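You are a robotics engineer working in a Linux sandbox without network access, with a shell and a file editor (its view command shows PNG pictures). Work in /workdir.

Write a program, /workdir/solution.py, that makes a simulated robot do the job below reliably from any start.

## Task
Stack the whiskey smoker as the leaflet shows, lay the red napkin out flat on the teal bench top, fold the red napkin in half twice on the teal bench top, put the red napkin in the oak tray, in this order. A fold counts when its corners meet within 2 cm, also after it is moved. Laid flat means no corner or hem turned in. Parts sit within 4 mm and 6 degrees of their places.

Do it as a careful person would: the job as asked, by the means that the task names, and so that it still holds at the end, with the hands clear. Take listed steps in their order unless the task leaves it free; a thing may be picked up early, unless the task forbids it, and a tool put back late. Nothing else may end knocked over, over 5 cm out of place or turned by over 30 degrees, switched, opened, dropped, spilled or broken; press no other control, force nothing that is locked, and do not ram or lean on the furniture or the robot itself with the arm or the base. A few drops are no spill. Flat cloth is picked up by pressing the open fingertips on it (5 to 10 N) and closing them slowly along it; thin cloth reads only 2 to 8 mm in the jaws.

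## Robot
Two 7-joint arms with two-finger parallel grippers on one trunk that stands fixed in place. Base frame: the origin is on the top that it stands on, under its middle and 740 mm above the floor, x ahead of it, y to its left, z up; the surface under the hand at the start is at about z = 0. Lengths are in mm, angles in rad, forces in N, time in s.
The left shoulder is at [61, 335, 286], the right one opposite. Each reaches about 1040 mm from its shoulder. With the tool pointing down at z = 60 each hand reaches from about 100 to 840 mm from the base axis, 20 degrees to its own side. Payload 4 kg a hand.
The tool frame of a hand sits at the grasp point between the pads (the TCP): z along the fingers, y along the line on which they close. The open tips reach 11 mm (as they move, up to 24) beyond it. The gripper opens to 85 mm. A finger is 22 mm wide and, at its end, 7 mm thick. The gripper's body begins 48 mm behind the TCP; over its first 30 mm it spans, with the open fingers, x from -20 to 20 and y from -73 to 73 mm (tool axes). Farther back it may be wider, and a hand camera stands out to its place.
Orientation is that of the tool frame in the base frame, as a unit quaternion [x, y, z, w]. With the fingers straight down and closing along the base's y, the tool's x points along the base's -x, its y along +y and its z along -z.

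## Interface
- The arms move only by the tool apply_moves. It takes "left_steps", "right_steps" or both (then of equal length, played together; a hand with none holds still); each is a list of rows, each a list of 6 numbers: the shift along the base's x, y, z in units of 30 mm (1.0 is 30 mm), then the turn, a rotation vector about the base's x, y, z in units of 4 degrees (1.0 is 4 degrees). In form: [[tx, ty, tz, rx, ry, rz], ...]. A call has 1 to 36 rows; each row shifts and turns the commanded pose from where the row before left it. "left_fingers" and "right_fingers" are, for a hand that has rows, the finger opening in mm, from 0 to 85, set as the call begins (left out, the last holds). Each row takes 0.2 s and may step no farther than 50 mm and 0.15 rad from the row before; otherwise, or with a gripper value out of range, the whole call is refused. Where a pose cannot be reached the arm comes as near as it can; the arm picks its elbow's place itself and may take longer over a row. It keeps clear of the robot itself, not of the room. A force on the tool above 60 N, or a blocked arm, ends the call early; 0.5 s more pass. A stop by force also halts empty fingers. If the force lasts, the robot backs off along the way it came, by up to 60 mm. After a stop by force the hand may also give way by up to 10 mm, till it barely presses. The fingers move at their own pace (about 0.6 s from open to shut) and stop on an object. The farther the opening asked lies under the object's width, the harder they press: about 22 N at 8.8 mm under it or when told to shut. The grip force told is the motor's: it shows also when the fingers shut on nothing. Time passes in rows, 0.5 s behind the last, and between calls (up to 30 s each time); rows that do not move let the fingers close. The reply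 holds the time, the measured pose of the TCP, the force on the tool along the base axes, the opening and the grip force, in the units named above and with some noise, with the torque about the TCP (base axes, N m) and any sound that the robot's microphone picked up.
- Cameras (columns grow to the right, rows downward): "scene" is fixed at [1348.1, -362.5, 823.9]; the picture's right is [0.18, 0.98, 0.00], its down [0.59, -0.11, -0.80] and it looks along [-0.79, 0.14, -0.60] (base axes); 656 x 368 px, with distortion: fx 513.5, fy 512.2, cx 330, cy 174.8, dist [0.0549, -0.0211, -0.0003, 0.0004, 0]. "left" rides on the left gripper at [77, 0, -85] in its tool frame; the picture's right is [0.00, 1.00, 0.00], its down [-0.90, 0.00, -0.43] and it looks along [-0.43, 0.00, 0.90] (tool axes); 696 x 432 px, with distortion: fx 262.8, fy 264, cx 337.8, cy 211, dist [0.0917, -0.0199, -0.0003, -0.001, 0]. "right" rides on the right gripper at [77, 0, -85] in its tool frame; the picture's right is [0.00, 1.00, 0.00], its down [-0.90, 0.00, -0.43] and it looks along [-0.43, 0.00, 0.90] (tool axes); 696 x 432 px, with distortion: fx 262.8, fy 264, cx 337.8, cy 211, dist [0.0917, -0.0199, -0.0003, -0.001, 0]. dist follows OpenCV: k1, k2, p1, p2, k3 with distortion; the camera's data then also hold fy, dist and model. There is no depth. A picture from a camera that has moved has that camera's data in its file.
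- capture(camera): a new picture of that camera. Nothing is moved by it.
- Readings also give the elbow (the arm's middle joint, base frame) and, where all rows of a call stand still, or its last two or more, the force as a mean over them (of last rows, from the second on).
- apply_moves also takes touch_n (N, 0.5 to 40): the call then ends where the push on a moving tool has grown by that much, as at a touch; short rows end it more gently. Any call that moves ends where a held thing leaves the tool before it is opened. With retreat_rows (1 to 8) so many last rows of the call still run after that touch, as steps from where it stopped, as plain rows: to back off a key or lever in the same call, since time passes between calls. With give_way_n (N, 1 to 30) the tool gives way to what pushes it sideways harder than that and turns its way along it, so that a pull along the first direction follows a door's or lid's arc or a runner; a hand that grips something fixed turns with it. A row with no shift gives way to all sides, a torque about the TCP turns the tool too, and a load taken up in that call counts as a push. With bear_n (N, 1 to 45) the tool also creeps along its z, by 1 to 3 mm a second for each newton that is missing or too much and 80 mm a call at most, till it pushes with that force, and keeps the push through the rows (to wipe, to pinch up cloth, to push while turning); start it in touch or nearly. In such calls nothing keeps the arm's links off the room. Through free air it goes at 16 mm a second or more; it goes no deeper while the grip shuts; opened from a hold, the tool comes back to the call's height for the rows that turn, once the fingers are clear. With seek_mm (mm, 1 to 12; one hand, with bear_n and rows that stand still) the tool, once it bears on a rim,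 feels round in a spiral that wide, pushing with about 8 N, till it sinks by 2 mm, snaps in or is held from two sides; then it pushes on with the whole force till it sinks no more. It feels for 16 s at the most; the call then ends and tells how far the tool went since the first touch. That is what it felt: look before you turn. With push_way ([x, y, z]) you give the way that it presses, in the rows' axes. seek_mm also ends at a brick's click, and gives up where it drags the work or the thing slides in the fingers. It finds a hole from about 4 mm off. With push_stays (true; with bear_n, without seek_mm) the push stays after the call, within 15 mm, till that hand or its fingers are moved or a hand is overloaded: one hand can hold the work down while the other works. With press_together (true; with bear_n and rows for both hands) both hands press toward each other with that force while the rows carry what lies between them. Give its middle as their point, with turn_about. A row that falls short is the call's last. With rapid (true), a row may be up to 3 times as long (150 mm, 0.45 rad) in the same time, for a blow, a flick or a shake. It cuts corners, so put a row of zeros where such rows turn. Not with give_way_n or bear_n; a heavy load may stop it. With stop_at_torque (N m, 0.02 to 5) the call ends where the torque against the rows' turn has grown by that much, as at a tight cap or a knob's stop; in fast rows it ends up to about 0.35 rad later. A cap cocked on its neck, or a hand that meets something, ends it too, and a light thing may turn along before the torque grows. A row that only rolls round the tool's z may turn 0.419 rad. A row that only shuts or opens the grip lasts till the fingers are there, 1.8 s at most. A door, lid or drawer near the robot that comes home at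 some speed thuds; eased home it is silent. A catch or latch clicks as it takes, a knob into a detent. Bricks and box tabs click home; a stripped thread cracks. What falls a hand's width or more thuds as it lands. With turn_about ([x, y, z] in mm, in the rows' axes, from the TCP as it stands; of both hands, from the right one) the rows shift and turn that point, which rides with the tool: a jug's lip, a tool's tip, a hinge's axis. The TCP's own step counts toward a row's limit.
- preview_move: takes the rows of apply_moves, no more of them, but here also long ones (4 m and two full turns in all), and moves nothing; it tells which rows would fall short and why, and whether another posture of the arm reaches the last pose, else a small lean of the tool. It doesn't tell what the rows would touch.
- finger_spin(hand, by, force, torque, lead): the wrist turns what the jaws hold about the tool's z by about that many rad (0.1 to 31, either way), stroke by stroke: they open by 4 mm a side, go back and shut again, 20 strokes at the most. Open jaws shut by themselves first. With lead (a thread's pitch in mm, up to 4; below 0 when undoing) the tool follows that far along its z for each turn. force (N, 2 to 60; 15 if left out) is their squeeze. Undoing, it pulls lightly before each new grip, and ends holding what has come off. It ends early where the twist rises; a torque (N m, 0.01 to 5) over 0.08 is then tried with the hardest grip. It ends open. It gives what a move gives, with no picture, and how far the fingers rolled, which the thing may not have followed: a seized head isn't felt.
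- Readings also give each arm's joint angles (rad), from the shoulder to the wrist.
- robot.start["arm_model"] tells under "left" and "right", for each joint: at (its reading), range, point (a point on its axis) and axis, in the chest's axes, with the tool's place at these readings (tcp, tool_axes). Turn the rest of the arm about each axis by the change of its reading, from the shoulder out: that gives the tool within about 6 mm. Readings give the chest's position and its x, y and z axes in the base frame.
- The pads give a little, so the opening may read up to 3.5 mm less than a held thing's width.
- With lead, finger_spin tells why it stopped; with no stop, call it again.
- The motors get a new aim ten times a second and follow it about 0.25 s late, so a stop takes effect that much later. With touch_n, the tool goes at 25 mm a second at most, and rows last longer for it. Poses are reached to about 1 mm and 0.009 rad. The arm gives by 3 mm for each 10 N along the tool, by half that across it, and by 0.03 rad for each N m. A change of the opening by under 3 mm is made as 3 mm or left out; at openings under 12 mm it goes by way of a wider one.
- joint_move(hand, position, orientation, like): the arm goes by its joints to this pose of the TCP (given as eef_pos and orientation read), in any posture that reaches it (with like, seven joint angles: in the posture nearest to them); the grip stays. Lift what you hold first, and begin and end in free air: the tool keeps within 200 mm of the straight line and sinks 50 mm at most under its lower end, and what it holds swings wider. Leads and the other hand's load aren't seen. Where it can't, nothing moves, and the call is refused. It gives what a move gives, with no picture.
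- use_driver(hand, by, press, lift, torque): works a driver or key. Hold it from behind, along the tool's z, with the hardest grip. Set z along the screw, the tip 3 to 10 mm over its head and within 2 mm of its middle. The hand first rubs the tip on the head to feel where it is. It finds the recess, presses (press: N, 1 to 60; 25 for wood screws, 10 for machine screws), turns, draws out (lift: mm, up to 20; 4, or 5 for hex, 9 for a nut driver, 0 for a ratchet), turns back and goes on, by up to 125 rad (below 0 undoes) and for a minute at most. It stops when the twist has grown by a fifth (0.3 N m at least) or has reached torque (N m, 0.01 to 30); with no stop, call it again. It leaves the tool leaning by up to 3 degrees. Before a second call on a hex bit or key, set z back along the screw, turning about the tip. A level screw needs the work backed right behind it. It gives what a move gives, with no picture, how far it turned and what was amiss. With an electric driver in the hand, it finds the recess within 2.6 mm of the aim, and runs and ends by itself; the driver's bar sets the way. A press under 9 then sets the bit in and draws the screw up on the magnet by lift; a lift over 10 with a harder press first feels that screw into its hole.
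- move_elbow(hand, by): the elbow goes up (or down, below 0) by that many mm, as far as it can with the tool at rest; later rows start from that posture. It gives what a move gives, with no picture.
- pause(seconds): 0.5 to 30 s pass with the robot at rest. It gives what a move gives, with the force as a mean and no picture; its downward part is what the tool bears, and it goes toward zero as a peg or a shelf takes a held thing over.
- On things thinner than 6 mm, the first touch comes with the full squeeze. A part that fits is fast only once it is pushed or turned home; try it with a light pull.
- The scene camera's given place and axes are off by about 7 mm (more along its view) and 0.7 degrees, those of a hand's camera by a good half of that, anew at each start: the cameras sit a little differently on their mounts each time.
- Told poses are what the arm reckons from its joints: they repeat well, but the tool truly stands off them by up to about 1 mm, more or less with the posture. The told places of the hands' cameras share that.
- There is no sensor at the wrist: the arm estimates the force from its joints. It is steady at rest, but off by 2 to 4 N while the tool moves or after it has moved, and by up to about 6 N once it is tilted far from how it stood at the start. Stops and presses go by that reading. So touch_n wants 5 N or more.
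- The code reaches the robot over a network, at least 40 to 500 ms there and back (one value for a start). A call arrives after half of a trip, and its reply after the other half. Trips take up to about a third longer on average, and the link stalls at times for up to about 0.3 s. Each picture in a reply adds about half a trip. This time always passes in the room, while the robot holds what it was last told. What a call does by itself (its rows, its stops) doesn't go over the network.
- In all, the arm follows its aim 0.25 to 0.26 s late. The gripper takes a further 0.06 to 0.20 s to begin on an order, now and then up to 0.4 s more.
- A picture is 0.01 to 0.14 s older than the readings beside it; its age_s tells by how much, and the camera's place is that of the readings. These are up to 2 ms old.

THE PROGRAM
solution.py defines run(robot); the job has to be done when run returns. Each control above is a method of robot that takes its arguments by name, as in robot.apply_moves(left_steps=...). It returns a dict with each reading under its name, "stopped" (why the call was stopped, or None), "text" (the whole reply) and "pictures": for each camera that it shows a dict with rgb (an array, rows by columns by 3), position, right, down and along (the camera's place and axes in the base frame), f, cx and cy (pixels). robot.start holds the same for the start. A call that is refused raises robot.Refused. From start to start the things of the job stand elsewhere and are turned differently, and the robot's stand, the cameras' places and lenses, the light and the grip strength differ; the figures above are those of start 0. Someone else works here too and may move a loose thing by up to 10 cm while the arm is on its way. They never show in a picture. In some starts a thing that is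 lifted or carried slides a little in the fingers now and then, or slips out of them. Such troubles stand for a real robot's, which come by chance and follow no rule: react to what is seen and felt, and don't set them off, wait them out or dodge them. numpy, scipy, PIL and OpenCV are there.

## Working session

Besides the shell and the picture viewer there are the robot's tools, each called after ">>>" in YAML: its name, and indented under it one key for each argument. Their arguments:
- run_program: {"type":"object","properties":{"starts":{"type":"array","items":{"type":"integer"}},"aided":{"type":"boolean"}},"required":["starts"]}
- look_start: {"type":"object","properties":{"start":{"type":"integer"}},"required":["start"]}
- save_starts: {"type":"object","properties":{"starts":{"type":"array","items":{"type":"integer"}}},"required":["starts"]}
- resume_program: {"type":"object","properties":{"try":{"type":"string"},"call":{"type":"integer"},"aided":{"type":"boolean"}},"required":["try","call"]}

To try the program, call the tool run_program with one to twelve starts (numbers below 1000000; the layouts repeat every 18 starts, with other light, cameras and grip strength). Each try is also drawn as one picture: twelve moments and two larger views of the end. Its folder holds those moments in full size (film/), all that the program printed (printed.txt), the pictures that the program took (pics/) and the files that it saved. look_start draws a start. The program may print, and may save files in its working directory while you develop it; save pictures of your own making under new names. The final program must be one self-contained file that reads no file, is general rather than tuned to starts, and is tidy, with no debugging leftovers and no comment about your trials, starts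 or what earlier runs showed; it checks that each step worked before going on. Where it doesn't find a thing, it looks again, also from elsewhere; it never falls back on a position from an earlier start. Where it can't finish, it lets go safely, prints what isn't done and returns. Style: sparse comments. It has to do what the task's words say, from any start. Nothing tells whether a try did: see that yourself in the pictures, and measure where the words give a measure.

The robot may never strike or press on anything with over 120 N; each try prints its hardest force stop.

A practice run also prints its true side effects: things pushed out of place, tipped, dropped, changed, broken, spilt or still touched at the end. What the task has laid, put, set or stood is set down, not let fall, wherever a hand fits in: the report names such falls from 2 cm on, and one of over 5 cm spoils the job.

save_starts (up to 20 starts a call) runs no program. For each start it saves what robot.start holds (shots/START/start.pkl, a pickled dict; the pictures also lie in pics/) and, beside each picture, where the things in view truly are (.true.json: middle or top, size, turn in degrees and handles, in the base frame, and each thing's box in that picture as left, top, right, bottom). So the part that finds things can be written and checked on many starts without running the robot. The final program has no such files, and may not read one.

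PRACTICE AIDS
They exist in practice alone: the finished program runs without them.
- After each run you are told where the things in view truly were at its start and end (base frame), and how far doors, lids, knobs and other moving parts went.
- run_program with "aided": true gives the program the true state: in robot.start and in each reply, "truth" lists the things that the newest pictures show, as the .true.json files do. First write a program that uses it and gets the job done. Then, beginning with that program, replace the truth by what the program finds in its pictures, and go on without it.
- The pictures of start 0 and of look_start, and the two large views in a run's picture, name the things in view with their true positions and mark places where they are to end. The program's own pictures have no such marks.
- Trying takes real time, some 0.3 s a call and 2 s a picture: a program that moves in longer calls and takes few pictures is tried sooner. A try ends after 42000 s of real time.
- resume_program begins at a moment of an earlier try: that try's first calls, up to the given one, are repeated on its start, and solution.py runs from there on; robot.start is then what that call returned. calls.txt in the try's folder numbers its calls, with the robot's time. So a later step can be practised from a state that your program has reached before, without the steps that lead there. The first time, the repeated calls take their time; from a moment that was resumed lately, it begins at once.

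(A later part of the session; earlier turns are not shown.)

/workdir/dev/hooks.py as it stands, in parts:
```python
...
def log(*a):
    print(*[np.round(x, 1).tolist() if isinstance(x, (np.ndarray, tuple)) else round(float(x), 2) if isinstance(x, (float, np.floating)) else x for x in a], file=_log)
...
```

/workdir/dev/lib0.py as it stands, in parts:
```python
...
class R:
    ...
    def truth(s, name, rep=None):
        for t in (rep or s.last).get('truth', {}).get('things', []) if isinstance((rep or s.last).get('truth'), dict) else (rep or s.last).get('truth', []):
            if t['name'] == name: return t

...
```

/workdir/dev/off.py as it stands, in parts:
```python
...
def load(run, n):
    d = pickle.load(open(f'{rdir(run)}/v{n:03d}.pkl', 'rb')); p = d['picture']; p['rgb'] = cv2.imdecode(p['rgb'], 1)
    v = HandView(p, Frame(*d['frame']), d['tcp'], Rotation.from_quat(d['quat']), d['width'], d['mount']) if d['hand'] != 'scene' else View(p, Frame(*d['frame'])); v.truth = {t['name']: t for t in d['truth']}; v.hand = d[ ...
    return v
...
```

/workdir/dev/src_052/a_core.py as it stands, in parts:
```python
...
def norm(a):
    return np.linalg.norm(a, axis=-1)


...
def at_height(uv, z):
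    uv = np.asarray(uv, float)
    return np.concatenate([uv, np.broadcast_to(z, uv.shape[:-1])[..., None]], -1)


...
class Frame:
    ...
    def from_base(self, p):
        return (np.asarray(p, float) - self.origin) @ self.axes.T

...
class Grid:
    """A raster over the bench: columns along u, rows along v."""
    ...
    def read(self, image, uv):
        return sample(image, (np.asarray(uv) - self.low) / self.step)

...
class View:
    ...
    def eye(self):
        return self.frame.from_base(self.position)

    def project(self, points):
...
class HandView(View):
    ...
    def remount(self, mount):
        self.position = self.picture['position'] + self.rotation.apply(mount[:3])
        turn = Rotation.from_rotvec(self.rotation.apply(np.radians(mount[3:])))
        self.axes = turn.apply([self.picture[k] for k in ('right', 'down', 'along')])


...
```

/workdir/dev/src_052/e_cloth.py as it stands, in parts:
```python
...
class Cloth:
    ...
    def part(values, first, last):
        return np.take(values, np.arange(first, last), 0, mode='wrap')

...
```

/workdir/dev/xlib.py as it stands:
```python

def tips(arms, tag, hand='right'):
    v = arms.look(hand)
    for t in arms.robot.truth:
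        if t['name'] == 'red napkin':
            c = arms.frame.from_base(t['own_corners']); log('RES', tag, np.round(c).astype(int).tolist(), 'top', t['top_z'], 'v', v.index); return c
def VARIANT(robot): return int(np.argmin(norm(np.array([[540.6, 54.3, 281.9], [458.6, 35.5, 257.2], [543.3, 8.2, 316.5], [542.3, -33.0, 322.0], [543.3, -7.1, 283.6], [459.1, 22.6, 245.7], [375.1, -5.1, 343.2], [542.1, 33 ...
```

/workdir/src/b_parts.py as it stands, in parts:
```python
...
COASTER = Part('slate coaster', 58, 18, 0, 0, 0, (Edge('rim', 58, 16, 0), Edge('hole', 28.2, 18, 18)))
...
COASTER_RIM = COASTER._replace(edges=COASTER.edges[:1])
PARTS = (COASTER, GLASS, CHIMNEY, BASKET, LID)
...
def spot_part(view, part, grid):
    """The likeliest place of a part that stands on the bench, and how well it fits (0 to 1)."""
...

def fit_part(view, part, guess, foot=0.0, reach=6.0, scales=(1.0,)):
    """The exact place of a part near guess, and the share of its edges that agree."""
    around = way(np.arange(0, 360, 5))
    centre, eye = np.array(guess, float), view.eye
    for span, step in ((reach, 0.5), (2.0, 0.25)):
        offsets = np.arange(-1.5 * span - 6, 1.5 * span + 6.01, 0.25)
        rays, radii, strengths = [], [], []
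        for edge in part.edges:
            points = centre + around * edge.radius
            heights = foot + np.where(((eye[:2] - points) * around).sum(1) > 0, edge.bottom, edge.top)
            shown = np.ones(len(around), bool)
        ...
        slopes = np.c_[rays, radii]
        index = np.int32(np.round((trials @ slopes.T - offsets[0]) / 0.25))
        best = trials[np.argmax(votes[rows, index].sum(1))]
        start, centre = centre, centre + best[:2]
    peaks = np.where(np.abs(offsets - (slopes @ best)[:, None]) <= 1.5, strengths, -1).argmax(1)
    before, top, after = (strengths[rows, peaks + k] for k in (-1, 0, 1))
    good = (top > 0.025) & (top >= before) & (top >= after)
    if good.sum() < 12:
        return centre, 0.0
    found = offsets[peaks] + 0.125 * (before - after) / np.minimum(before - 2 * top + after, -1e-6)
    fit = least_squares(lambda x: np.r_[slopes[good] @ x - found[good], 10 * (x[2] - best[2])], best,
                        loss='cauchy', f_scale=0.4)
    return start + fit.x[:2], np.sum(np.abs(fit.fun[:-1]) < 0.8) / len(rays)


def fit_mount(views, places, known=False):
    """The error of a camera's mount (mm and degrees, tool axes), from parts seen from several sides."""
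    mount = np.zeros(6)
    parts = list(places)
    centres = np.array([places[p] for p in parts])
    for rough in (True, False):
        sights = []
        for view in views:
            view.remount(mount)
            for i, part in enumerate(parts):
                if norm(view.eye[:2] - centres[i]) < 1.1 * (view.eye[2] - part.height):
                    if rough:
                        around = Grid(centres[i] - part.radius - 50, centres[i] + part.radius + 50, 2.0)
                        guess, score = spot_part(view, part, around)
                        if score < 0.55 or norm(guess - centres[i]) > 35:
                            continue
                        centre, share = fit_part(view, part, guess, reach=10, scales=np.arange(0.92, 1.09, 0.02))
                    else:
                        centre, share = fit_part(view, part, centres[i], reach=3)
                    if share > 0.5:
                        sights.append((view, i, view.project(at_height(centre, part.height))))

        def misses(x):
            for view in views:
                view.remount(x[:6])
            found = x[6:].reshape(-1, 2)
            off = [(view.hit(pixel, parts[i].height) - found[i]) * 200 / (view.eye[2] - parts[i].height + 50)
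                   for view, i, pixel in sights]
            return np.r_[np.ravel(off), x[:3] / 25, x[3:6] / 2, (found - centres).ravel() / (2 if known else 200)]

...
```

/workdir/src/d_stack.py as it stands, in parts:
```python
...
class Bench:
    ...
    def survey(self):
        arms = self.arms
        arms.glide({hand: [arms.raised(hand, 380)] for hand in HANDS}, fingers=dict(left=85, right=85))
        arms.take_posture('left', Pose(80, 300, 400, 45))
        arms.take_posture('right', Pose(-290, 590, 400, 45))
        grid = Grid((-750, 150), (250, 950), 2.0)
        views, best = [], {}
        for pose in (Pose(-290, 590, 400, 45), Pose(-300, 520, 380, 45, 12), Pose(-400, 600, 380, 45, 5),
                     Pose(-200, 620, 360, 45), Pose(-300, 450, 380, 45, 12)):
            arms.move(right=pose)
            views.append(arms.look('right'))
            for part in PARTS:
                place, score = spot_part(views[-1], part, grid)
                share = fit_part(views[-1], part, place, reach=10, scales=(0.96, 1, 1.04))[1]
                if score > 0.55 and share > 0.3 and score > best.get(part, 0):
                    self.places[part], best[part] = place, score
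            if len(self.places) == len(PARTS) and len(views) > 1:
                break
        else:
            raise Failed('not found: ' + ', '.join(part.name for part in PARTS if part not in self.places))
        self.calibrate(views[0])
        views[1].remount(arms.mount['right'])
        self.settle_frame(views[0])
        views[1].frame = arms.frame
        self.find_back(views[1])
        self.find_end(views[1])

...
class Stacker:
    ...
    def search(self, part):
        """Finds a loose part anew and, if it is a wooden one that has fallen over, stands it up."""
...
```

```bash
cd /workdir; cat dev/rw.py; cat dev/build.sh; ls dev; cat dev/x20*.py; cat dev/x22*.py
```

```text
"""rw.py cols w x0 y0 x1 y1 run:n,n : crops of raw hand pictures"""
from off import *
cols,size=int(sys.argv[1]),int(sys.argv[2]); x0,y0,x1,y1=map(int,sys.argv[3:7]); ims=[];names=[]
for spec in sys.argv[7:]:
    run,ns=spec.split(':')
    for n in ns.split(','):
        ims.append(bgr(load(run,int(n)).rgb)[y0:y1,x0:x1]); names.append(run[-2:]+' '+n)
montage(ims,cols,size,size*(y1-y0)//(x1-x0),names)
#!/bin/bash
# build.sh xN [setup run] : dev build
cd /workdir; cat src/[a-z]_*.py dev/xlib.py dev/$1.py dev/hooks.py > solution.py
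if [ -n "$2" ]; then python3 - $2 >> solution.py <<'P'
import sys, pickle, numpy as np
d = pickle.load(open(f'/workdir/runs/{sys.argv[1]}/setup.pkl', 'rb'))
def plain(x):
    if isinstance(x, dict): return {k: plain(v) for k, v in x.items()}
    if isinstance(x, (tuple, list)): return [plain(v) for v in x]
    return np.asarray(x).tolist()
print('SETUP =', plain(d))
P
fi
python3 -m py_compile solution.py && echo built
python3 dev/names.py
L.sh
M019.pkl
S.py
build.sh
e1.py
e10.py
e11.py
e12.py
e13.py
e14.py
e2.py
e3.py
e4.py
e5.py
e6.py
e7.py
e8.py
e9.py
f1.py
fl.py
hooks.py
kin.py
lib0.py
m.py
mont.py
names.py
off.py
po.py
raw.py
room.py
rw.py
sc.py
show.py
sq.py
src_037
src_040
src_042
src_043
src_046
src_047
src_048
src_050
src_051
src_052
src_old1
t1.py
t10.py
t11.py
t12.py
t13.py
t14.py
t15.py
t16.py
t17.py
t18.py
t19.py
t2.py
t20.py
t21.py
t22.py
t23.py
t24.py
t25.py
t26.py
t27.py
t28.py
t29.py
t3.py
t30.py
t31.py
t32.py
t33.py
t34.py
t4.py
t5.py
t6.py
t7.py
t8.py
t9.py
tr.py
v.py
x1.py
x10.py
x11.py
x12.py
x13.py
x14.py
x15.py
x16.py
x17.py
x18.py
x19.py
x2.py
x20.py
x21.py
x22.py
x3.py
x4.py
x5.py
x6.py
x7.py
x8.py
x9.py
xlib.py
LIMIT = 1100
_rect = Cloth.rectangle
def _r(s, *a):
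    k = _rect(s, *a); log('box', a, k and [(np.round(c.place).tolist(), round(c.flaw)) for c in k]); return k
Cloth.rectangle = _r

def snap(arms, tag):
    p = arms.robot.capture(camera='scene')['pictures']['scene']; _n[0] += 1
    cv2.imwrite('scene%03d.png' % _n[0], p['rgb'][..., ::-1])
    for t in arms.robot.truth:
        if t['name'] == 'red napkin':
            c = arms.frame.from_base(t['own_corners']); log('RES', tag, np.round(c).astype(int).tolist(), 'top', t['top_z'], 'max %.0f' % cdist(c, c).max(), 's', _n[0])
            return cdist(c, c).max()

def after(cls, name):
    f = getattr(cls, name)
    def g(s, *a, **k):
        arms = getattr(s, 'arms', s)
        caller = sys._getframe(1).f_code.co_name
        r = f(s, *a, **k)
        if name == 'move' and caller not in ('first_fold', 'second_fold', 'stow'): return r
        if name in ('iron', 'slip_off', 'drop_hems'): return r
        snap(arms, caller if name == 'move' else name)
        if caller == 'second_fold' and name == 'move': arms.look('right')
        if name == 'grip_hems': arms.look('left')
        return r
    setattr(cls, name, g)
for n in ('grip_hems', 'drop_hems', 'slip_off', 'iron'): after(Folder, n)
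after(Arms, 'move')

def vary(f, i):
    pass

def run(robot):
    np.random.seed(0)
    arms = Arms(robot); bench = Bench(arms); bench.survey()
    i = VARIANT(robot)
    Stacker(arms, bench).run(); save_setup(arms, bench); log('STACKED call', _count[0])
    s, f = Spreader(arms, bench), Folder(arms, bench)
    _ov = s.overview
    def ov():
        if arms.state['time'] > LIMIT - 150: raise Failed('dev time limit')
        return _ov()
    s.overview = ov
    again = False
    try:
        while True:
            try:
                k = s.lay_flat(again); again = True; log('FLAT call', _count[0])
                vary(f, i); i += 5
                ok = f.run(k); log('RUN', bool(ok)); print(int(bool(ok)), end=' ')
                if ok: print(round(snap(arms, 'end'))); return
                f.lay_down()
            except Blocked as e:
                log('BLOCKED', str(e)); s.recover()
    except Failed as e:
        print(e); log('FAILED', str(e))
def topple(st, part, i):
    arms, bench, rng, r = st.arms, st.bench, np.random.RandomState(i * 7 + len(part.name)), st.righter
    arms.travel(200, right=Pose(-280, -40, 380, 140, 8), fingers={'right': 85}); views = [arms.look('right')]
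    st.find(part)
    keep = PROFILES[part]; PROFILES[part] = ((9, 2, 14),) if part is LID else ((21, 0, 16),)
    tilt = LYING_TILT[part]; LYING_TILT[part] = 0
    r.grip = lambda *a: (Righter.grip(r, *a)[0], 72)
    r.turn_up(part, views, np.r_[bench.places[part], part.height], np.array([0, 0, -1.]))
    del r.grip; PROFILES[part] = keep; LYING_TILT[part] = tilt
    arms.straighten('right')
    st.find(part); views = r.look_around(part); foot, axis, share = fit_pose(views, part, bench.places[part])
    if share > 0.5:
        bench.places[part] = (foot + axis * 17)[:2]
        def anywhere(part, views, pitch):
            for _ in range(200):
                spot = bench.places[COASTER] + rng.uniform(95, 170) * way(rng.uniform(120, 260))
                p = Pose(*spot, 30, arms.outward('right', spot) + rng.uniform(30, 330), held[0].pitch)
                if bench.room(p, 70, [part]) > 8 and (arms.attitude('right', p) * arms.frame.rotation(p).inv()).magnitude() < 0.03: return p
            return p
        held = r.grip(part, foot, axis)
        r.berth = anywhere; r.turn_up(part, views, foot, axis); del r.berth
        arms.straighten('right')
    log('TOPPLED')

def run(robot):
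    np.random.seed(0)
    arms = Arms(robot); bench = Bench(arms); bench.survey(); log('END', bench.end)
    i = VARIANT(robot)
    st = Stacker(arms, bench)
    try:
        st.add(GLASS); st.make_room(); save_setup(arms, bench)
        if i % 2:
            topple(st, CHIMNEY, i); st.search(CHIMNEY); st.add(CHIMNEY)
        else:
            st.add(CHIMNEY); st.add(BASKET); topple(st, LID, i); st.search(LID); st.add(LID)
        print('ok')
    except Failed as e:
        print(e); log('FAILED', str(e))
```

```bash
cd /workdir/dev; python3 rw.py 2 696 0 0 696 432 055_start130:1,12,13,14; cat off.py; cat hooks.py; cat ../runs/055_start130/calls.txt | tail -15
```

```text
import sys, pickle, glob, time
sys.path.insert(0, '/workdir/dev')
for f in sorted(glob.glob('/workdir/src/[a-z]_*.py')): exec(open(f).read())
from m import montage
OLD = Frame((318, -177), 45)
def old_view(path, frame=OLD, mount=np.zeros(6)):
    d = pickle.load(open(path, 'rb')); h = list(d['pictures'])[0]
    return HandView(d['pictures'][h], frame, d[h + '_eef_pos'], Rotation.from_quat(d[h + '_orientation']), d[h + '_width'], mount) if h != 'scene' else View(d['pictures'][h], frame)
def rdir(run): return (glob.glob(f'/workdir/runs/{run}') or glob.glob(f'/workdir/runs/{run}_*'))[0]
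def load(run, n):
    d = pickle.load(open(f'{rdir(run)}/v{n:03d}.pkl', 'rb')); p = d['picture']; p['rgb'] = cv2.imdecode(p['rgb'], 1)
    v = HandView(p, Frame(*d['frame']), d['tcp'], Rotation.from_quat(d['quat']), d['width'], d['mount']) if d['hand'] != 'scene' else View(p, Frame(*d['frame'])); v.truth = {t['name']: t for t in d['truth']}; v.hand = d['hand']
    return v
def bgr(rgb): return np.uint8(np.clip(rgb[..., ::-1] - 6, 0, 255)).copy()
class _A: frame = Frame()
def fake_bench():
    b = Bench(_A); b.tray = np.array([[198, -148], [443, 97]]); b.front = 192; return b
NEW = Frame(OLD.to_base([15, 157, 0])[:2], 45)
def draw(cl, marks=True):
    im = bgr(cl.rgb); g = cl.grid; P = lambda p: tuple(np.int32((np.asarray(p) - g.low) / g.step).tolist())
    if cl.area >= 600 and marks:
        for p, h in zip(cl.points[::3], cl.hemmed[::3]): cv2.circle(im, P(p), 2 * int(h), (255, 255, 255), -1 if h else 1)
        for c in cl.corners:
            cv2.line(im, P(c.place), P(c.place + 20 * c.inward), (0, 255, 0) if c.flaw < 2.5 else (0, 255, 255), 2)
            cv2.putText(im, '%.1f' % c.flaw, P(c.place - 14 * c.inward), 0, 0.7, (0, 0, 0), 2)
    t = getattr(cl.view, 'truth', {}).get('red napkin')
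    if t:
        for p in cl.view.frame.from_base(t['own_corners']): cv2.circle(im, P(p[:2]), 5, (255, 0, 0), 2)
    return im


import pickle, time, traceback, sys, os
_log = open('log.txt', 'w', buffering=1)
def log(*a):
    print(*[np.round(x, 1).tolist() if isinstance(x, (np.ndarray, tuple)) else round(float(x), 2) if isinstance(x, (float, np.floating)) else x for x in a], file=_log)
_A = []
_count = [0]
class Counting:
    def __init__(s, r): s._r = r; s.start = r.start; s.Refused = r.Refused; s.truth = r.start.get('truth', [])
    def __getattr__(s, n):
        f = getattr(s._r, n)
        def g(**k):
            _count[0] += 1
            out = f(**k)
            if out.get('pictures'): s.truth = out.get('truth', [])
            if n != 'capture':
                a = _A[0] if _A else None
                if a is not None and n != 'preview_move':
                    keep = a.state; a.state = out
                    hs = [h for h in HANDS if h + '_steps' in k or k.get('hand') == h]
                    log(' #%d t%.0f' % (_count[0], out['time']), ' '.join('%s(%.1f %.1f %.1f h%.0f p%.0f r%.0f s%.0f) w%.1f g%.0f Fz%.0f e%.0f' % (h[0], *a.pose(h), out[h + '_width'], out[h + '_gripper_force'], out[h + '_ft_force'][2], out[h + '_elbow'][2]) for h in hs), {x: k[x] for x in k if x in ('touch_n', 'bear_n', 'seek_mm')} or '', (out['stopped'] or '')[8:70])
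                    if n == 'move_elbow' or 'blocked' in (out['stopped'] or ''): log('   J', [np.round(out[h + '_joint angles'], 1).tolist() for h in (hs if n == 'move_elbow' else HANDS)], 'was', np.round(keep[hs[0] + '_joint angles'], 1).tolist())
                    if 'seek_mm' in k: log(out['text'][:400])
                    a.state = keep
            return out
        return g
_init = Arms.__init__
def _i(s, r): _init(s, r); _A.append(s)
Arms.__init__ = _i
_look = Arms.look
_n = [0]
def _l(s, hand):
    v = _look(s, hand); _n[0] += 1; v.index = _n[0]
    d = dict(v.picture); d['rgb'] = cv2.imencode('.png', d['rgb'])[1]
    pickle.dump(dict(picture=d, tcp=v.tcp, quat=v.rotation.as_quat(), width=s.width(hand), frame=(s.frame.origin[:2], s.frame.yaw), mount=s.mount[hand], truth=s.robot.truth, hand=hand), open('v%03d.pkl' % _n[0], 'wb'))
    log('  look', hand, 'v%03d' % _n[0], sys._getframe(1).f_code.co_name)
    return v
Arms.look = _l
def nap():
    a = _A[0]
    for t in a.robot.truth:
        if t['name'] == 'red napkin':
            c = a.frame.from_base(t['own_corners'])
            log('  NAP', np.round(c).astype(int).tolist(), 'open', t.get('lies_open'), 'top', t.get('top_z'))
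            return c
_ci = Cloth.__init__
def _c(s, view, *a, **k):
    _ci(s, view, *a, **k)
    log('  cloth v%03d area %.2f whole %d' % (getattr(view, 'index', 0), s.area / SIDE ** 2, s.whole), ' '.join('(%.0f %.0f f%.1f)' % (*c.place, c.flaw) for c in s.corners)); nap()
Cloth.__init__ = _c
def trace(cls, *names):
    for name in names:
        def make(f, name):
            def g(s, *a, **k):
                log('>', name, *[x.name if isinstance(x, Part) else x for x in a if not isinstance(x, (View, list, dict, Cloth, Corner, tuple))])
                r = f(s, *a, **k)
                if r is not None: log('<', name, r if isinstance(r, (np.ndarray, bool, str, float, int)) else '')
                return r
            return g
        setattr(cls, name, make(getattr(cls, name), name))
trace(Stacker, 'add', 'pick', 'search', 'search_stack', 'measure_top', 'set_down', 'make_room')
trace(Stacker, 'find')
trace(Righter, 'look_around', 'turn_up')
_fp = fit_pose
def fit_pose(views, part, guess):
    r = _fp(views, part, guess); a = _A[0]
    t = [x for x in a.robot.truth if x['name'] == part.name]
    log('POSE', part.name, 'v%d' % views[0].index, *(['none'] if r[0] is None else [r[0] + r[1] * part.height / 2, 'tilt %.0f az %.0f share %.2f' % (np.degrees(np.arccos(r[1][2])), heading_of(r[1]), r[2])]), 'true', *([a.frame.from_base(t[0]['centre']), t[0].get('tilt', 0)] if t else []))
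    return r
trace(Napkin, 'overview', 'pinch', 'release')
trace(Spreader, 'trail', 'take', 'spread', 'recover', 'lay_down', 'lay_flat', 'smooth')
trace(Folder, "first_fold", "grip_hems", "drop_hems", "second_fold", "stow", "in_tray")
_fm = fit_mount
def fit_mount(*a, **k):
    r = _fm(*a, **k); log('mount', r[0], 'err', r[2]); return r
_run = run
def run(robot):
    try:
        _run(Counting(robot))
    except Exception:
        log(traceback.format_exc()); print(traceback.format_exc()[-150:])
def save_setup(arms, bench):
    pickle.dump(dict(mount=arms.mount, frame=(arms.frame.origin[:2], arms.frame.yaw), places={p.name: v for p, v in bench.places.items()}, front=bench.front, tray=bench.tray, back=bench.back, end=bench.end, stacked=len(bench.stacked)), open('setup.pkl', 'wb'))
def restore(robot):
    arms = Arms.__new__(Arms); _A.append(arms); S = SETUP
    arms.robot, arms.state, arms.frame = robot, robot.start, Frame(*S['frame'])
    arms.mount = {h: np.array(m) for h, m in S['mount'].items()}
    arms.shoulders = {'left': np.array([61, 335, 286.]), 'right': np.array([61, -335, 286.])}
    bench = Bench(arms); bench.places = {p: np.array(S['places'][p.name]) for p in PARTS}
    bench.front, bench.tray, bench.back = S['front'], np.array(S['tray']), np.array(S['back'])
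    bench.end = S.get('end', -590)
    bench.stacked = list(PARTS[:S.get('stacked', 1)])
    save_setup(arms, bench)
    return arms, bench
def truth_corners(arms, hand='right'):
    v = arms.look(hand)
    for t in arms.robot.truth:
        if t['name'] == 'red napkin': return arms.frame.from_base(t['own_corners']), t
18 28.6 s capture
19 31.4 s apply_moves
20 31.6 s capture
21 33.0 s apply_moves
22 33.2 s capture
23 35.5 s apply_moves
24 35.6 s capture
25 41.5 s apply_moves
26 41.7 s capture
27 44.5 s apply_moves
28 44.7 s capture
29 47.2 s apply_moves
30 47.3 s capture
31 51.0 s apply_moves
32 51.1 s capture
```

View /workdir/view/a.png

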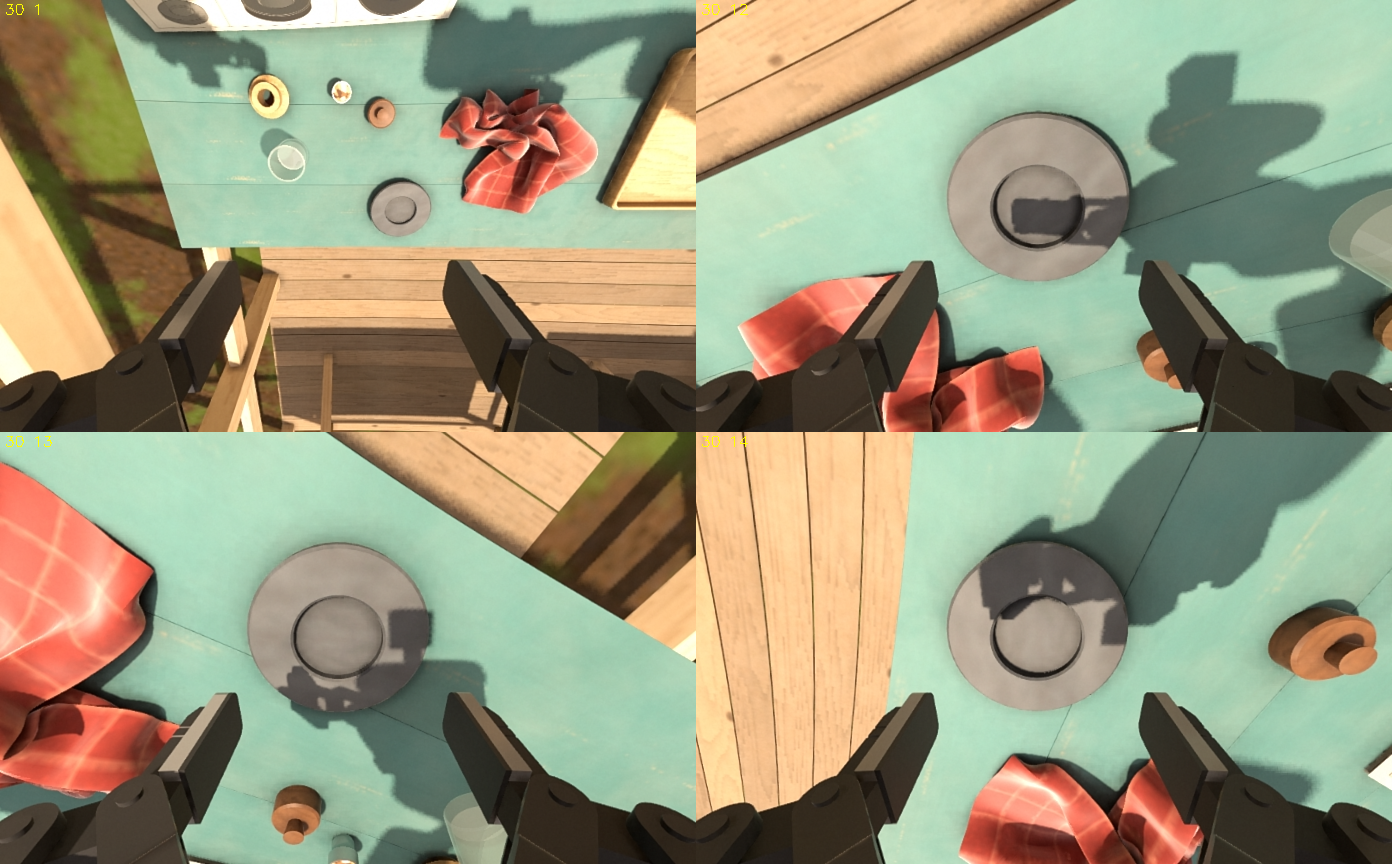

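```bash
cd /workdir/dev; cat > t35.py <<'E'
from off import *
run='055_start130'
for n in (12,13,14):
    v=load(run,n); t=v.frame.from_base(v.truth['slate coaster']['centre'])
    b,s=fit_part(v,COASTER_RIM,t[:2]+2,reach=8)
    c,s2=fit_part(v,COASTER,b,0,reach=5)
    print(n,t.round(1),b.round(1),round(s,2),c.round(1),round(s2,2))
    for sc in np.arange(0.94,1.07,0.02):
        c,s2=fit_part(v,COASTER,t[:2],0,reach=5,scales=(sc,)); print('   ',round(sc,2),c.round(1),round(s2,2))
views=[load(run,n) for n in (1,3,4,5,6)]
for v in views: v.remount(np.zeros(6))
places={p: views[0].frame.from_base(views[0].truth[p.name]['centre'])[:2] for p in PARTS}
for v in views:
    for p in PARTS:
        ok=norm(v.eye[:2]-places[p])<1.1*(v.eye[2]-p.height)
        g,sc=spot_part(v,p,Grid(places[p]-p.radius-50,places[p]+p.radius+50,2.0))
        c,sh=fit_part(v,p,g,reach=10,scales=np.arange(0.92,1.09,0.02))
        c2,sh2=fit_part(v,p,places[p],reach=3)
        print(p.name,ok,round(sc,2),(g-places[p]).round(1),round(sh,2),(c-places[p]).round(1),round(sh2,2))
    print()
print(fit_mount(views,places))
E
python3 t35.py
```

```text
12 [-169.3   93.1    9. ] [-170.8   92.3] 0.47 [-169.6   90.9] 0.36
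    0.94 [-174.3   95.5] 0.31
    0.96 [-174.1   93.7] 0.33
    0.98 [-173.4   93. ] 0.32
    1.0 [-171.2   92.3] 0.31
    1.02 [-169.7   92.5] 0.75
    1.04 [-169.7   92.5] 0.78
    1.06 [-170.5   93.8] 0.66
13 [-169.3   93.1    9. ] [-168.6   93. ] 0.46 [-168.4   92.7] 0.4
    0.94 [-168.    97.5] 0.3
    0.96 [-170.8   97.4] 0.31
    0.98 [-170.9   96.2] 0.33
    1.0 [-168.5   92.8] 0.41
    1.02 [-170.4   92.5] 0.56
    1.04 [-170.2   92.4] 0.76
    1.06 [-169.8   93.7] 0.65
14 [-169.3   93.1    9. ] [-169.8   92.5] 0.46 [-169.2   93. ] 0.44
    0.94 [-168.3   97.6] 0.29
    0.96 [-173.4   92.5] 0.31
    0.98 [-172.8   92. ] 0.35
    1.0 [-169.2   93. ] 0.44
    1.02 [-169.4   92.7] 0.7
    1.04 [-169.4   92.8] 0.78
    1.06 [-170.3   93. ] 0.62
slate coaster True 1.0 [ 0. -4.] 0.57 [ 0.7 -2.4] 0.5
tasting glass True 1.0 [-2. -2.] 1.0 [-0.9 -0.5] 1.0
smoker chimney True 1.0 [-3. -3.] 0.69 [-1.6 -1.7] 0.66
chip basket True 0.86 [-1. -1.] 0.99 [-0.8 -2.5] 0.51
smoker lid True 1.0 [ 0. -2.] 0.69 [-0.1 -2.8] 0.65

slate coaster True 1.0 [-4. -2.] 0.54 [-4. -1.] 0.51
tasting glass True 0.0 [-80. -80.] 0.0 [-92. -92.] 0.0
smoker chimney True -1.0 [-81. -81.] 0.0 [-93. -93.] 0.0
chip basket True -1.27 [-65. -65.] 0.0 [-77. -77.] 0.0
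smoker lid True -0.23 [ 44. -40.] 0.08 [ 47.3 -41.5] 0.0

slate coaster True 1.0 [-4. -2.] 0.67 [-4.2 -1.2] 0.5
tasting glass True 0.0 [-80. -80.] 0.0 [-92. -92.] 0.0
smoker chimney False -1.0 [-81. -81.] 0.0 [-93. -93.] 0.0
chip basket True -1.27 [-65. -65.] 0.0 [-77. -77.] 0.0
smoker lid True -0.5 [ 38. -40.] 0.0 [ 40. -40.] 0.0

slate coaster True 1.0 [-2.  2.] 0.76 [-1.9  3. ] 0.52
tasting glass False 0.5 [20. -8.] 0.0 [  8. -20.] 0.0
smoker chimney False -0.05 [ 37. -23.] 0.2 [ 40.1 -29.9] 0.0
chip basket False 0.0 [21. 35.] 0.46 [11.9 29.9] 0.0
smoker lid False -0.34 [-40.  56.] 0.3 [-49.1  50.4] 0.0

slate coaster True 1.0 [2. 2.] 0.6 [2.9 1.7] 0.4
tasting glass False 0.0 [-80. -80.] 0.0 [-92. -92.] 0.0
smoker chimney False -0.88 [41. -5.] 0.0 [ 29. -17.] 0.0
chip basket False -0.72 [63. 59.] 0.19 [65.5 52.2] 0.0
smoker lid False -0.37 [32. 38.] 0.08 [21.6 27.3] 0.0

(array([-1.62145949, -2.18583643, -0.0574624 , -0.072435  , -0.07795635,
        0.0142436 ]), {Part(name='slate coaster', radius=58, height=18, seat=0, grip_width=0, grip_tips=0, edges=(Edge(kind='rim', radius=58, top=16, bottom=0), Edge(kind='hole', radius=28.2, top=18, bottom=18))): array([-103.66467199,  608.62508422]), Part(name='tasting glass', radius=30, height=66, seat=11, grip_width=58, grip_tips=30, edges=(Edge(kind='ring', radius=28, top=66, bottom=66),)): array([-320.63056883,  679.27409488]), Part(name='smoker chimney', radius=31, height=36, seat=69, grip_width=42, grip_tips=18, edges=(Edge(kind='hole', radius=12.5, top=36, bottom=36), Edge(kind='rim', radius=21, top=36, bottom=36), Edge(kind='rim', radius=31, top=14, bottom=8))): array([-407.32998235,  633.08111774]), Part(name='chip basket', radius=15, height=24, seat=91, grip_width=30, grip_tips=15.5, edges=(Edge(kind='rim', radius=15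, top=24, bottom=24),)): array([-330.7704054 ,  544.17992196]), Part(name='smoker lid', radius=22, height=32, seat=105, grip_width=18, grip_tips=20, edges=(Edge(kind='rim', radius=9, top=32, bottom=32), Edge(kind='rim', radius=22, top=15, bottom=0))): array([-260.72038017,  519.84125436])}, np.float64(0.06401147435487001))
```

```bash
cd /workdir/dev; cat > t36.py <<'E'
from off import *
import re,os
def scale_of(v,t):
    best=[]
    for sc in np.arange(0.95,1.06,0.01):
        c,s=fit_part(v,COASTER,t[:2],0,reach=3,scales=(sc,)); best.append((s,sc))
    a=np.array(best); w=np.maximum(a[:,0]-a[:,0].max()+0.1,0)
    return (w@a[:,1])/w.sum(), a[:,0].max(), a[5,0]
for d in sorted(glob.glob('/workdir/runs/05[2-5]_*')):
    run=os.path.basename(d); L=open(d+'/log.txt').read()
    m=re.search(r'look right v(\d+) measure_top',L); mt=re.findall(r'mount (\[.*\]) err (\S+)',L)
    if not m or not mt: continue
    v=load(run,int(m.group(1))); t=v.truth['slate coaster']
    print(run,mt[0],t.get('size'),np.round(scale_of(v,v.frame.from_base(t['centre'])),3),flush=True)
E
python3 t36.py
```

```text
052_start87 ('[7.6, 0.4, -7.7, -0.7, -0.1, 0.0]', '0.17') [116.0, 116.0, 18.0] [1.    0.819 0.806]
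052_start88 ('[7.5, -0.9, -8.5, 0.3, 0.2, 0.1]', '0.04') [116.0, 116.0, 18.0] [1.017 0.743 0.743]
052_start89 ('[-2.4, -1.7, 0.9, -0.4, 0.1, -0.2]', '0.06') [116.0, 116.0, 18.0] [1.007 0.75  0.722]
052_start90 ('[-3.1, 1.1, -1.2, 0.1, -0.0, -0.0]', '0.04') [116.0, 116.0, 18.0] [1.016 0.812 0.812]
052_start91 ('[0.3, 4.9, -2.4, -0.1, -0.1, 0.1]', '0.16') [116.0, 116.0, 18.0] [1.    0.799 0.792]
052_start92 ('[4.9, 2.2, -2.5, 0.1, 0.2, -0.3]', '0.1') [116.0, 116.0, 18.0] [0.999 0.799 0.799]
052_start93 ('[-0.6, -1.2, -2.1, -0.7, -0.4, 0.1]', '0.17') [116.0, 116.0, 18.0] [1.007 0.771 0.764]
052_start94 ('[1.4, 1.4, -1.8, 0.2, 0.3, 0.0]', '0.07') [116.0, 116.0, 18.0] [1.017 0.806 0.597]
052_start95 ('[-1.7, -0.0, -3.3, -0.4, 0.2, -0.1]', '0.22') [116.0, 116.0, 18.0] [0.99  0.778 0.764]
052_start96 ('[0.1, 1.7, 0.5, -0.7, -0.3, 0.2]', '0.12') [116.0, 116.0, 18.0] [1.021 0.736 0.688]
052_start97 ('[-3.4, 1.9, 6.2, -0.2, -0.1, -0.1]', '0.08') [116.0, 116.0, 18.0] [1.009 0.833 0.833]
052_start98 ('[-6.9, -1.0, 0.7, -0.0, 0.3, 0.1]', '0.09') [116.0, 116.0, 18.0] [0.989 0.917 0.882]
053_start118 ('[-2.5, -2.9, -7.3, 0.0, 0.1, -0.4]', '0.08') [116.0, 116.0, 18.0] [1.001 0.778 0.778]
053_start119 ('[-3.3, -2.5, 0.6, -0.1, 0.4, 0.1]', '0.09') [116.0, 116.0, 18.0] [1.    0.792 0.792]
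053_start120 ('[-1.1, 0.7, 9.7, -0.6, 0.2, -0.2]', '0.15') [116.0, 116.0, 18.0] [0.991 0.778 0.743]
053_start121 ('[-4.3, -0.9, 1.6, 0.1, -0.1, -0.2]', '0.28') [116.0, 116.0, 18.0] [0.99  0.812 0.778]
053_start122 ('[2.1, -5.8, -3.3, -0.0, 0.2, -0.0]', '0.14') [116.0, 116.0, 18.0] [0.99  0.799 0.743]
053_start123 ('[4.7, -0.1, -12.6, -0.0, 0.1, -0.1]', '0.16') [116.0, 116.0, 18.0] [1.008 0.792 0.792]
053_start124 ('[1.1, -0.7, -7.1, 0.2, 0.3, -0.6]', '0.12') [116.0, 116.0, 18.0] [1.02  0.792 0.639]
053_start125 ('[5.4, 3.9, -0.5, 0.3, -0.2, -0.1]', '0.17') [116.0, 116.0, 18.0] [0.999 0.757 0.729]
053_start126 ('[1.0, -3.8, 0.9, 0.1, -0.0, 0.0]', '0.05') [116.0, 116.0, 18.0] [0.988 0.806 0.806]
053_start127 ('[-6.9, -2.4, 7.8, 0.2, -0.2, -0.2]', '0.1') [116.0, 116.0, 18.0] [0.999 0.812 0.806]
053_start128 ('[-1.7, -2.8, -1.9, -0.4, 0.0, -0.0]', '0.11') [116.0, 116.0, 18.0] [1.004 0.792 0.792]
053_start129 ('[-0.5, -1.5, 1.2, -0.0, -0.1, 0.2]', '0.09') [116.0, 116.0, 18.0] [1.012 0.819 0.785]
054_start118 ('[-3.2, -3.0, -6.3, -0.1, 0.2, -0.3]', '0.07') [116.0, 116.0, 18.0] [0.995 0.764 0.764]
054_start119 ('[-3.2, -2.3, 0.4, -0.1, 0.4, 0.1]', '0.07') [116.0, 116.0, 18.0] [1.001 0.806 0.806]
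054_start120 ('[-1.3, 0.7, 9.3, -0.7, 0.2, -0.1]', '0.14') [116.0, 116.0, 18.0] [0.998 0.771 0.729]
054_start121 ('[-4.6, -0.6, 1.3, 0.1, 0.0, -0.1]', '0.29') [116.0, 116.0, 18.0] [0.999 0.826 0.812]
054_start122 ('[1.6, -5.6, -0.7, -0.1, 0.0, -0.0]', '0.19') [116.0, 116.0, 18.0] [0.98  0.792 0.708]
054_start123 ('[5.5, -0.4, -11.8, -0.1, 0.0, 0.1]', '0.14') [116.0, 116.0, 18.0] [1.009 0.799 0.799]
054_start124 ('[1.0, -0.8, -5.8, 0.1, 0.2, -0.4]', '0.15') [116.0, 116.0, 18.0] [1.01  0.785 0.778]
054_start125 ('[4.3, 2.1, 2.1, -0.1, -0.2, -0.2]', '0.07') [116.0, 116.0, 18.0] [0.984 0.743 0.722]
054_start126 ('[0.5, -3.5, 0.6, 0.2, 0.0, 0.0]', '0.07') [116.0, 116.0, 18.0] [0.99  0.812 0.812]
054_start127 ('[-7.2, -2.6, 9.1, -0.0, -0.2, 0.1]', '0.13') [116.0, 116.0, 18.0] [0.99  0.819 0.819]
054_start128 ('[-1.5, -3.1, -2.0, -0.4, 0.0, -0.3]', '0.13') [116.0, 116.0, 18.0] [1.002 0.806 0.806]
054_start129 ('[-0.7, -1.7, 1.6, -0.1, -0.1, 0.3]', '0.08') [116.0, 116.0, 18.0] [1.004 0.799 0.799]
055_start130 ('[-1.6, -2.2, 0.0, -0.1, -0.1, 0.0]', '0.06') [116.0, 116.0, 18.0] [1.033 0.806 0.375]
055_start131 ('[1.0, 3.5, -2.5, -0.6, 0.2, -0.1]', '0.19') [116.0, 116.0, 18.0] [0.989 0.785 0.757]
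055_start132 ('[1.5, 2.3, 4.6, -0.3, -0.3, -0.0]', '0.1') [116.0, 116.0, 18.0] [1.011 0.812 0.812]
055_start133 ('[0.2, -3.1, -7.7, -0.2, 0.4, -0.2]', '0.21') [116.0, 116.0, 18.0] [1.009 0.757 0.757]
055_start134 ('[-2.8, -1.9, 1.0, -0.5, -0.1, -0.2]', '0.05') [116.0, 116.0, 18.0] [1.    0.778 0.778]
055_start135 ('[-1.7, 0.5, -5.0, 0.0, 0.4, -0.5]', '0.14') [116.0, 116.0, 18.0] [0.991 0.806 0.792]
055_start136 ('[1.9, 0.5, -10.1, 0.1, 0.3, 0.2]', '0.13') [116.0, 116.0, 18.0] [1.017 0.653 0.646]
055_start137 ('[-3.9, -1.7, 3.0, 0.2, 0.1, 0.1]', '0.05') [116.0, 116.0, 18.0] [0.999 0.806 0.799]
055_start138 ('[-2.7, 7.2, 1.8, 0.3, -0.1, 0.4]', '0.12') [116.0, 116.0, 18.0] [0.999 0.819 0.812]
055_start139 ('[1.6, 1.1, -10.4, 0.3, 0.1, -0.1]', '0.17') [116.0, 116.0, 18.0] [0.997 0.792 0.757]
055_start140 ('[-1.5, -1.7, -0.7, -0.7, 0.1, -0.5]', '0.2') [116.0, 116.0, 18.0] [0.994 0.764 0.729]
055_start141 ('[3.3, 1.0, -7.0, 0.1, -0.5, -0.1]', '0.11') [116.0, 116.0, 18.0] [1.029 0.708 0.667]
```

```bash
cd /workdir/runs; for s in 131 132 133 134 135 136 137 138 139 140 141; do echo == $s; grep -E "POSE|TOPPLED|FAILED|blocked|Blocked" 055_start$s/log.txt | cut -c1-200; done
```

```text
== 131
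POSE smoker lid v25 [-46.1, -189.7, 16.8] tilt 3 az -28 share 0.97 true [-45.7, -190.3, 16.0] 0
TOPPLED
POSE smoker lid v30 [-388.5, -150.2, 17.8] tilt 4 az -86 share 1.00 true [-387.8, -150.1, 16.0] 0
== 132
POSE smoker chimney v19 [-238.1, 100.2, 26.6] tilt 117 az 114 share 0.91 true [-237.8, 100.6, 26.0] 115
TOPPLED
POSE smoker chimney v24 [-276.0, -39.6, 27.3] tilt 107 az 79 share 0.77 true [-275.5, -40.9, 26.0] 115
POSE smoker chimney v29 [-183.9, 54.1, 19.8] tilt 2 az 123 share 0.93 true [-183.9, 54.2, 18.0] 0
== 133
POSE smoker lid v25 [-169.5, -133.4, 19.9] tilt 2 az 69 share 0.94 true [-170.3, -133.1, 16.0] 0
TOPPLED
POSE smoker lid v30 [-196.8, -71.3, 20.5] tilt 2 az 96 share 0.95 true [-196.7, -70.7, 16.0] 0
== 134
POSE smoker lid v27 [-254.7, -138.8, 18.4] tilt 3 az -159 share 0.98 true [-254.4, -137.9, 16.0] 0
TOPPLED
POSE smoker lid v32 [-392.5, -27.0, 17.4] tilt 3 az 32 share 0.96 true [-392.4, -27.1, 16.0] 0
== 135
POSE smoker chimney v19 [-233.9, 129.6, 26.0] tilt 116 az 124 share 0.74 true [-235.3, 129.5, 27.0] 115
TOPPLED
POSE smoker chimney v24 [-436.9, 9.5, 25.1] tilt 117 az 177 share 0.91 true [-437.5, 9.1, 27.0] 115
POSE smoker chimney v29 [-482.0, -101.0, 18.8] tilt 1 az -117 share 0.86 true [-482.7, -101.2, 18.0] 0
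== 136
POSE smoker chimney v19 [-236.0, -7.0, 26.2] tilt 117 az 88 share 0.91 true [-237.1, -7.4, 26.0] 115
TOPPLED
POSE smoker chimney v24 [-179.8, 54.8, 26.6] tilt 122 az -152 share 0.87 true [-179.8, 55.5, 27.0] 115
POSE smoker chimney v29 [-161.4, 100.5, 19.6] tilt 2 az 44 share 0.80 true [-161.5, 100.8, 18.0] 0
== 137
POSE smoker lid v25 [-209.0, -157.0, 18.9] tilt 1 az 13 share 0.99 true [-209.2, -157.3, 16.0] 0
TOPPLED
POSE smoker lid v30 [-237.1, -31.7, 17.9] tilt 3 az -115 share 0.99 true [-236.8, -32.2, 16.0] 0
== 138
POSE smoker chimney v19 [-236.2, 104.6, 26.2] tilt 117 az 103 share 0.83 true [-237.7, 104.4, 27.0] 115
TOPPLED
POSE smoker chimney v24 [-418.3, -59.2, 26.5] tilt 118 az -169 share 0.81 true [-419.2, -59.1, 27.0] 115
POSE smoker chimney v30 [-523.1, 53.9, 18.1] tilt 2 az -51 share 0.93 true [-522.8, 53.6, 18.0] 0
== 139
POSE smoker chimney v19 [-237.6, -2.1, 25.7] tilt 117 az 80 share 0.96 true [-237.8, -0.7, 26.0] 115
TOPPLED
POSE smoker chimney v24 [-351.9, -43.4, 26.2] tilt 118 az 178 share 0.95 true [-352.4, -41.6, 27.0] 115
POSE smoker chimney v29 [-226.9, -25.3, 19.4] tilt 2 az 30 share 0.92 true [-227.2, -24.1, 18.0] 0
== 140
FAILED the smoker lid was not found
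== 141
 #68 t131 r(-214.9 25.8 39.2 h76 p70 r-4 s0) w64.7 g0 Fz-1 e106  in row 1 (right hand): the arm was blocked (forearm on somethi
FAILED an arm was stopped on its way: stopped in row 1 (right hand): the arm was blocked (forearm on something outside); the commanded pose is now the measured one
```

```bash
cd /workdir; cp -r src dev/src_055; grep -n "fit_part" src/*.py | cut -c1-170
python3 - <<'E'
import re
p='/workdir/src/b_parts.py'; s=open(p).read()
s=s.replace('''def fit_part(view, part, guess, foot=0.0, reach=6.0, scales=(1.0,)):
    """The exact place of a part near guess, and the share of its edges that agree."""
''','''def fit_scaled(view, part, guess, foot, reach, scales):
    """The exact place of a part near guess, the share of its edges that agree, and how much too large it looks."""
''')
s=s.replace('''        return centre, 0.0
''','''        return centre, 0.0, 1.0
''')
s=s.replace('''    return start + fit.x[:2], np.sum(np.abs(fit.fun[:-1]) < 0.8) / len(rays)
''','''    return start + fit.x[:2], np.sum(np.abs(fit.fun[:-1]) < 0.8) / len(rays), 1 + fit.x[2]


def fit_part(view, part, guess, foot=0.0, reach=6.0):
    return fit_scaled(view, part, guess, foot, reach, [1.0])[:2]
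''')
s=s.replace('''        sights = []
        for view in views:''','''        sights, ranges = [], []
        for view in views:''')
s=s.replace('''                        centre, share = fit_part(view, part, guess, reach=10, scales=np.arange(0.92, 1.09, 0.02))
                    else:
                        centre, share = fit_part(view, part, centres[i], reach=3)
                    if share > 0.5:
                        sights.append((view, i, view.project(at_height(centre, part.height))))
''','''                        centre, share, scale = fit_scaled(view, part, guess, 0, 10, np.arange(0.92, 1.09, 0.02))
                    else:
                        centre, share, scale = fit_scaled(view, part, centres[i], 0, 3, (0.99, 1.0, 1.01))
                    if share > 0.5:
                        sights.append((view, i, view.project(at_height(centre, part.height))))
                        if part is COASTER:
                            ranges.append((view, (view.eye[2] - 14) / scale))
''')
s=s.replace('''            return np.r_[np.ravel(off), x[:3] / 25,''','''            sizes = [((view.eye[2] - 14) / above - 1) * 1e4 / above for view, above in ranges]
            return np.r_[np.ravel(off), sizes, x[:3] / 25,''')
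open(p,'w').write(s)
p='/workdir/src/d_stack.py'; s=open(p).read()
s=s.replace("fit_part(views[-1], part, place, reach=10, scales=(0.96, 1, 1.04))[1]","fit_scaled(views[-1], part, place, 0, 10, (0.96, 1, 1.04))[1]")
open(p,'w').write(s)
E
cd dev; cat > t37.py <<'E'
from off import *
import re,os
def err(run,L,mount,hand):
    out=[];sc=[]
    for n in re.findall(r'look %s v(\d+) (?:measure_top|sight|calibrate)'%hand,L)[:9]:
        v=load(run,int(n)); v.remount(mount)
        for p in PARTS:
            t=v.truth.get(p.name)
            if not t or t.get('tilt',0)>3: continue
            c=v.frame.from_base(t['centre']); foot=c[2]-p.height/2
            if foot>3 or norm(v.eye[:2]-c[:2])>1.2*(v.eye[2]-p.height): continue
            q,s,k=fit_scaled(v,p,c[:2],0,4,(0.98,1,1.02))
            if s>0.55:
                out.append(q-c[:2])
                if p is COASTER: sc.append(k)
    out=np.array(out)
    return 'n%d rms %.2f max %.1f spread %.2f sc %.3f'%(len(out),np.sqrt(np.mean(norm(out)**2)),norm(out).max(),np.sqrt(np.mean(norm(out-out.mean(0))**2)),np.mean(sc) if sc else 0)
for d in sorted(glob.glob('/workdir/runs/'+sys.argv[1])):
    run=os.path.basename(d); L=open(d+'/log.txt').read()
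    ns=[1]+[int(n) for n in re.findall(r'look right v(\d+) calibrate',L)[:4]]
    views=[load(run,n) for n in ns]; old=load(run,int(re.search(r'look right v(\d+) measure_top',L).group(1))).mount
    places={p: views[0].frame.from_base(views[0].truth[p.name]['centre'])[:2]+[2,-2] for p in PARTS}
    m,pl,e=fit_mount(views,places)
    print(run,np.round(old,1),np.round(m,1),round(e,2),'|',err(run,L,old,'right'),'|',err(run,L,m,'right'),flush=True)
E
(python3 t37.py '055_*' > /tmp/a.txt &  python3 t37.py '052_*' > /tmp/b.txt; wait); cat /tmp/a.txt /tmp/b.txt
```

```text
src/b_parts.py:59:def fit_part(view, part, guess, foot=0.0, reach=6.0, scales=(1.0,)):
src/b_parts.py:113:                        centre, share = fit_part(view, part, guess, reach=10, scales=np.arange(0.92, 1.09, 0.02))
src/b_parts.py:115:                        centre, share = fit_part(view, part, centres[i], reach=3)
src/d_stack.py:124:                share = fit_part(views[-1], part, place, reach=10, scales=(0.96, 1, 1.04))[1]
src/d_stack.py:330:            place, share = fit_part(view, COASTER_RIM if part is COASTER else part, place, reach=10)
src/d_stack.py:347:                place, share = fit_part(views[0], part, guess, foot, reach=9)
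src/d_stack.py:349:                    again, agreed = fit_part(views[1], part, place, foot)
src/d_stack.py:365:            base, share = fit_part(view, COASTER_RIM, at, reach=8)
src/d_stack.py:367:                centre, share = fit_part(view, shape, base, shape.seat, reach=5)
src/d_stack.py:378:        place, share = fit_part(view, part, self.bench.places[part], foot)Traceback (most recent call last):
  File "/workdir/dev/t37.py", line 21, in <module>
    views=[load(run,n) for n in ns]; old=load(run,int(re.search(r'look right v(\d+) measure_top',L).group(1))).mount
                                         ^^^^^^^^^^^^^^^^^^^^^^^^^^^^^^^^^^^^^^^^^^^^^^^^^^^^^^^^^^^^^^^^^^^^^^^^^^^
AttributeError: 'HandView' object has no attribute 'mount'. Did you mean: 'remount'?
Traceback (most recent call last):
  File "/workdir/dev/t37.py", line 21, in <module>
    views=[load(run,n) for n in ns]; old=load(run,int(re.search(r'look right v(\d+) measure_top',L).group(1))).mount
                                         ^^^^^^^^^^^^^^^^^^^^^^^^^^^^^^^^^^^^^^^^^^^^^^^^^^^^^^^^^^^^^^^^^^^^^^^^^^^
AttributeError: 'HandView' object has no attribute 'mount'. Did you mean: 'remount'?
```

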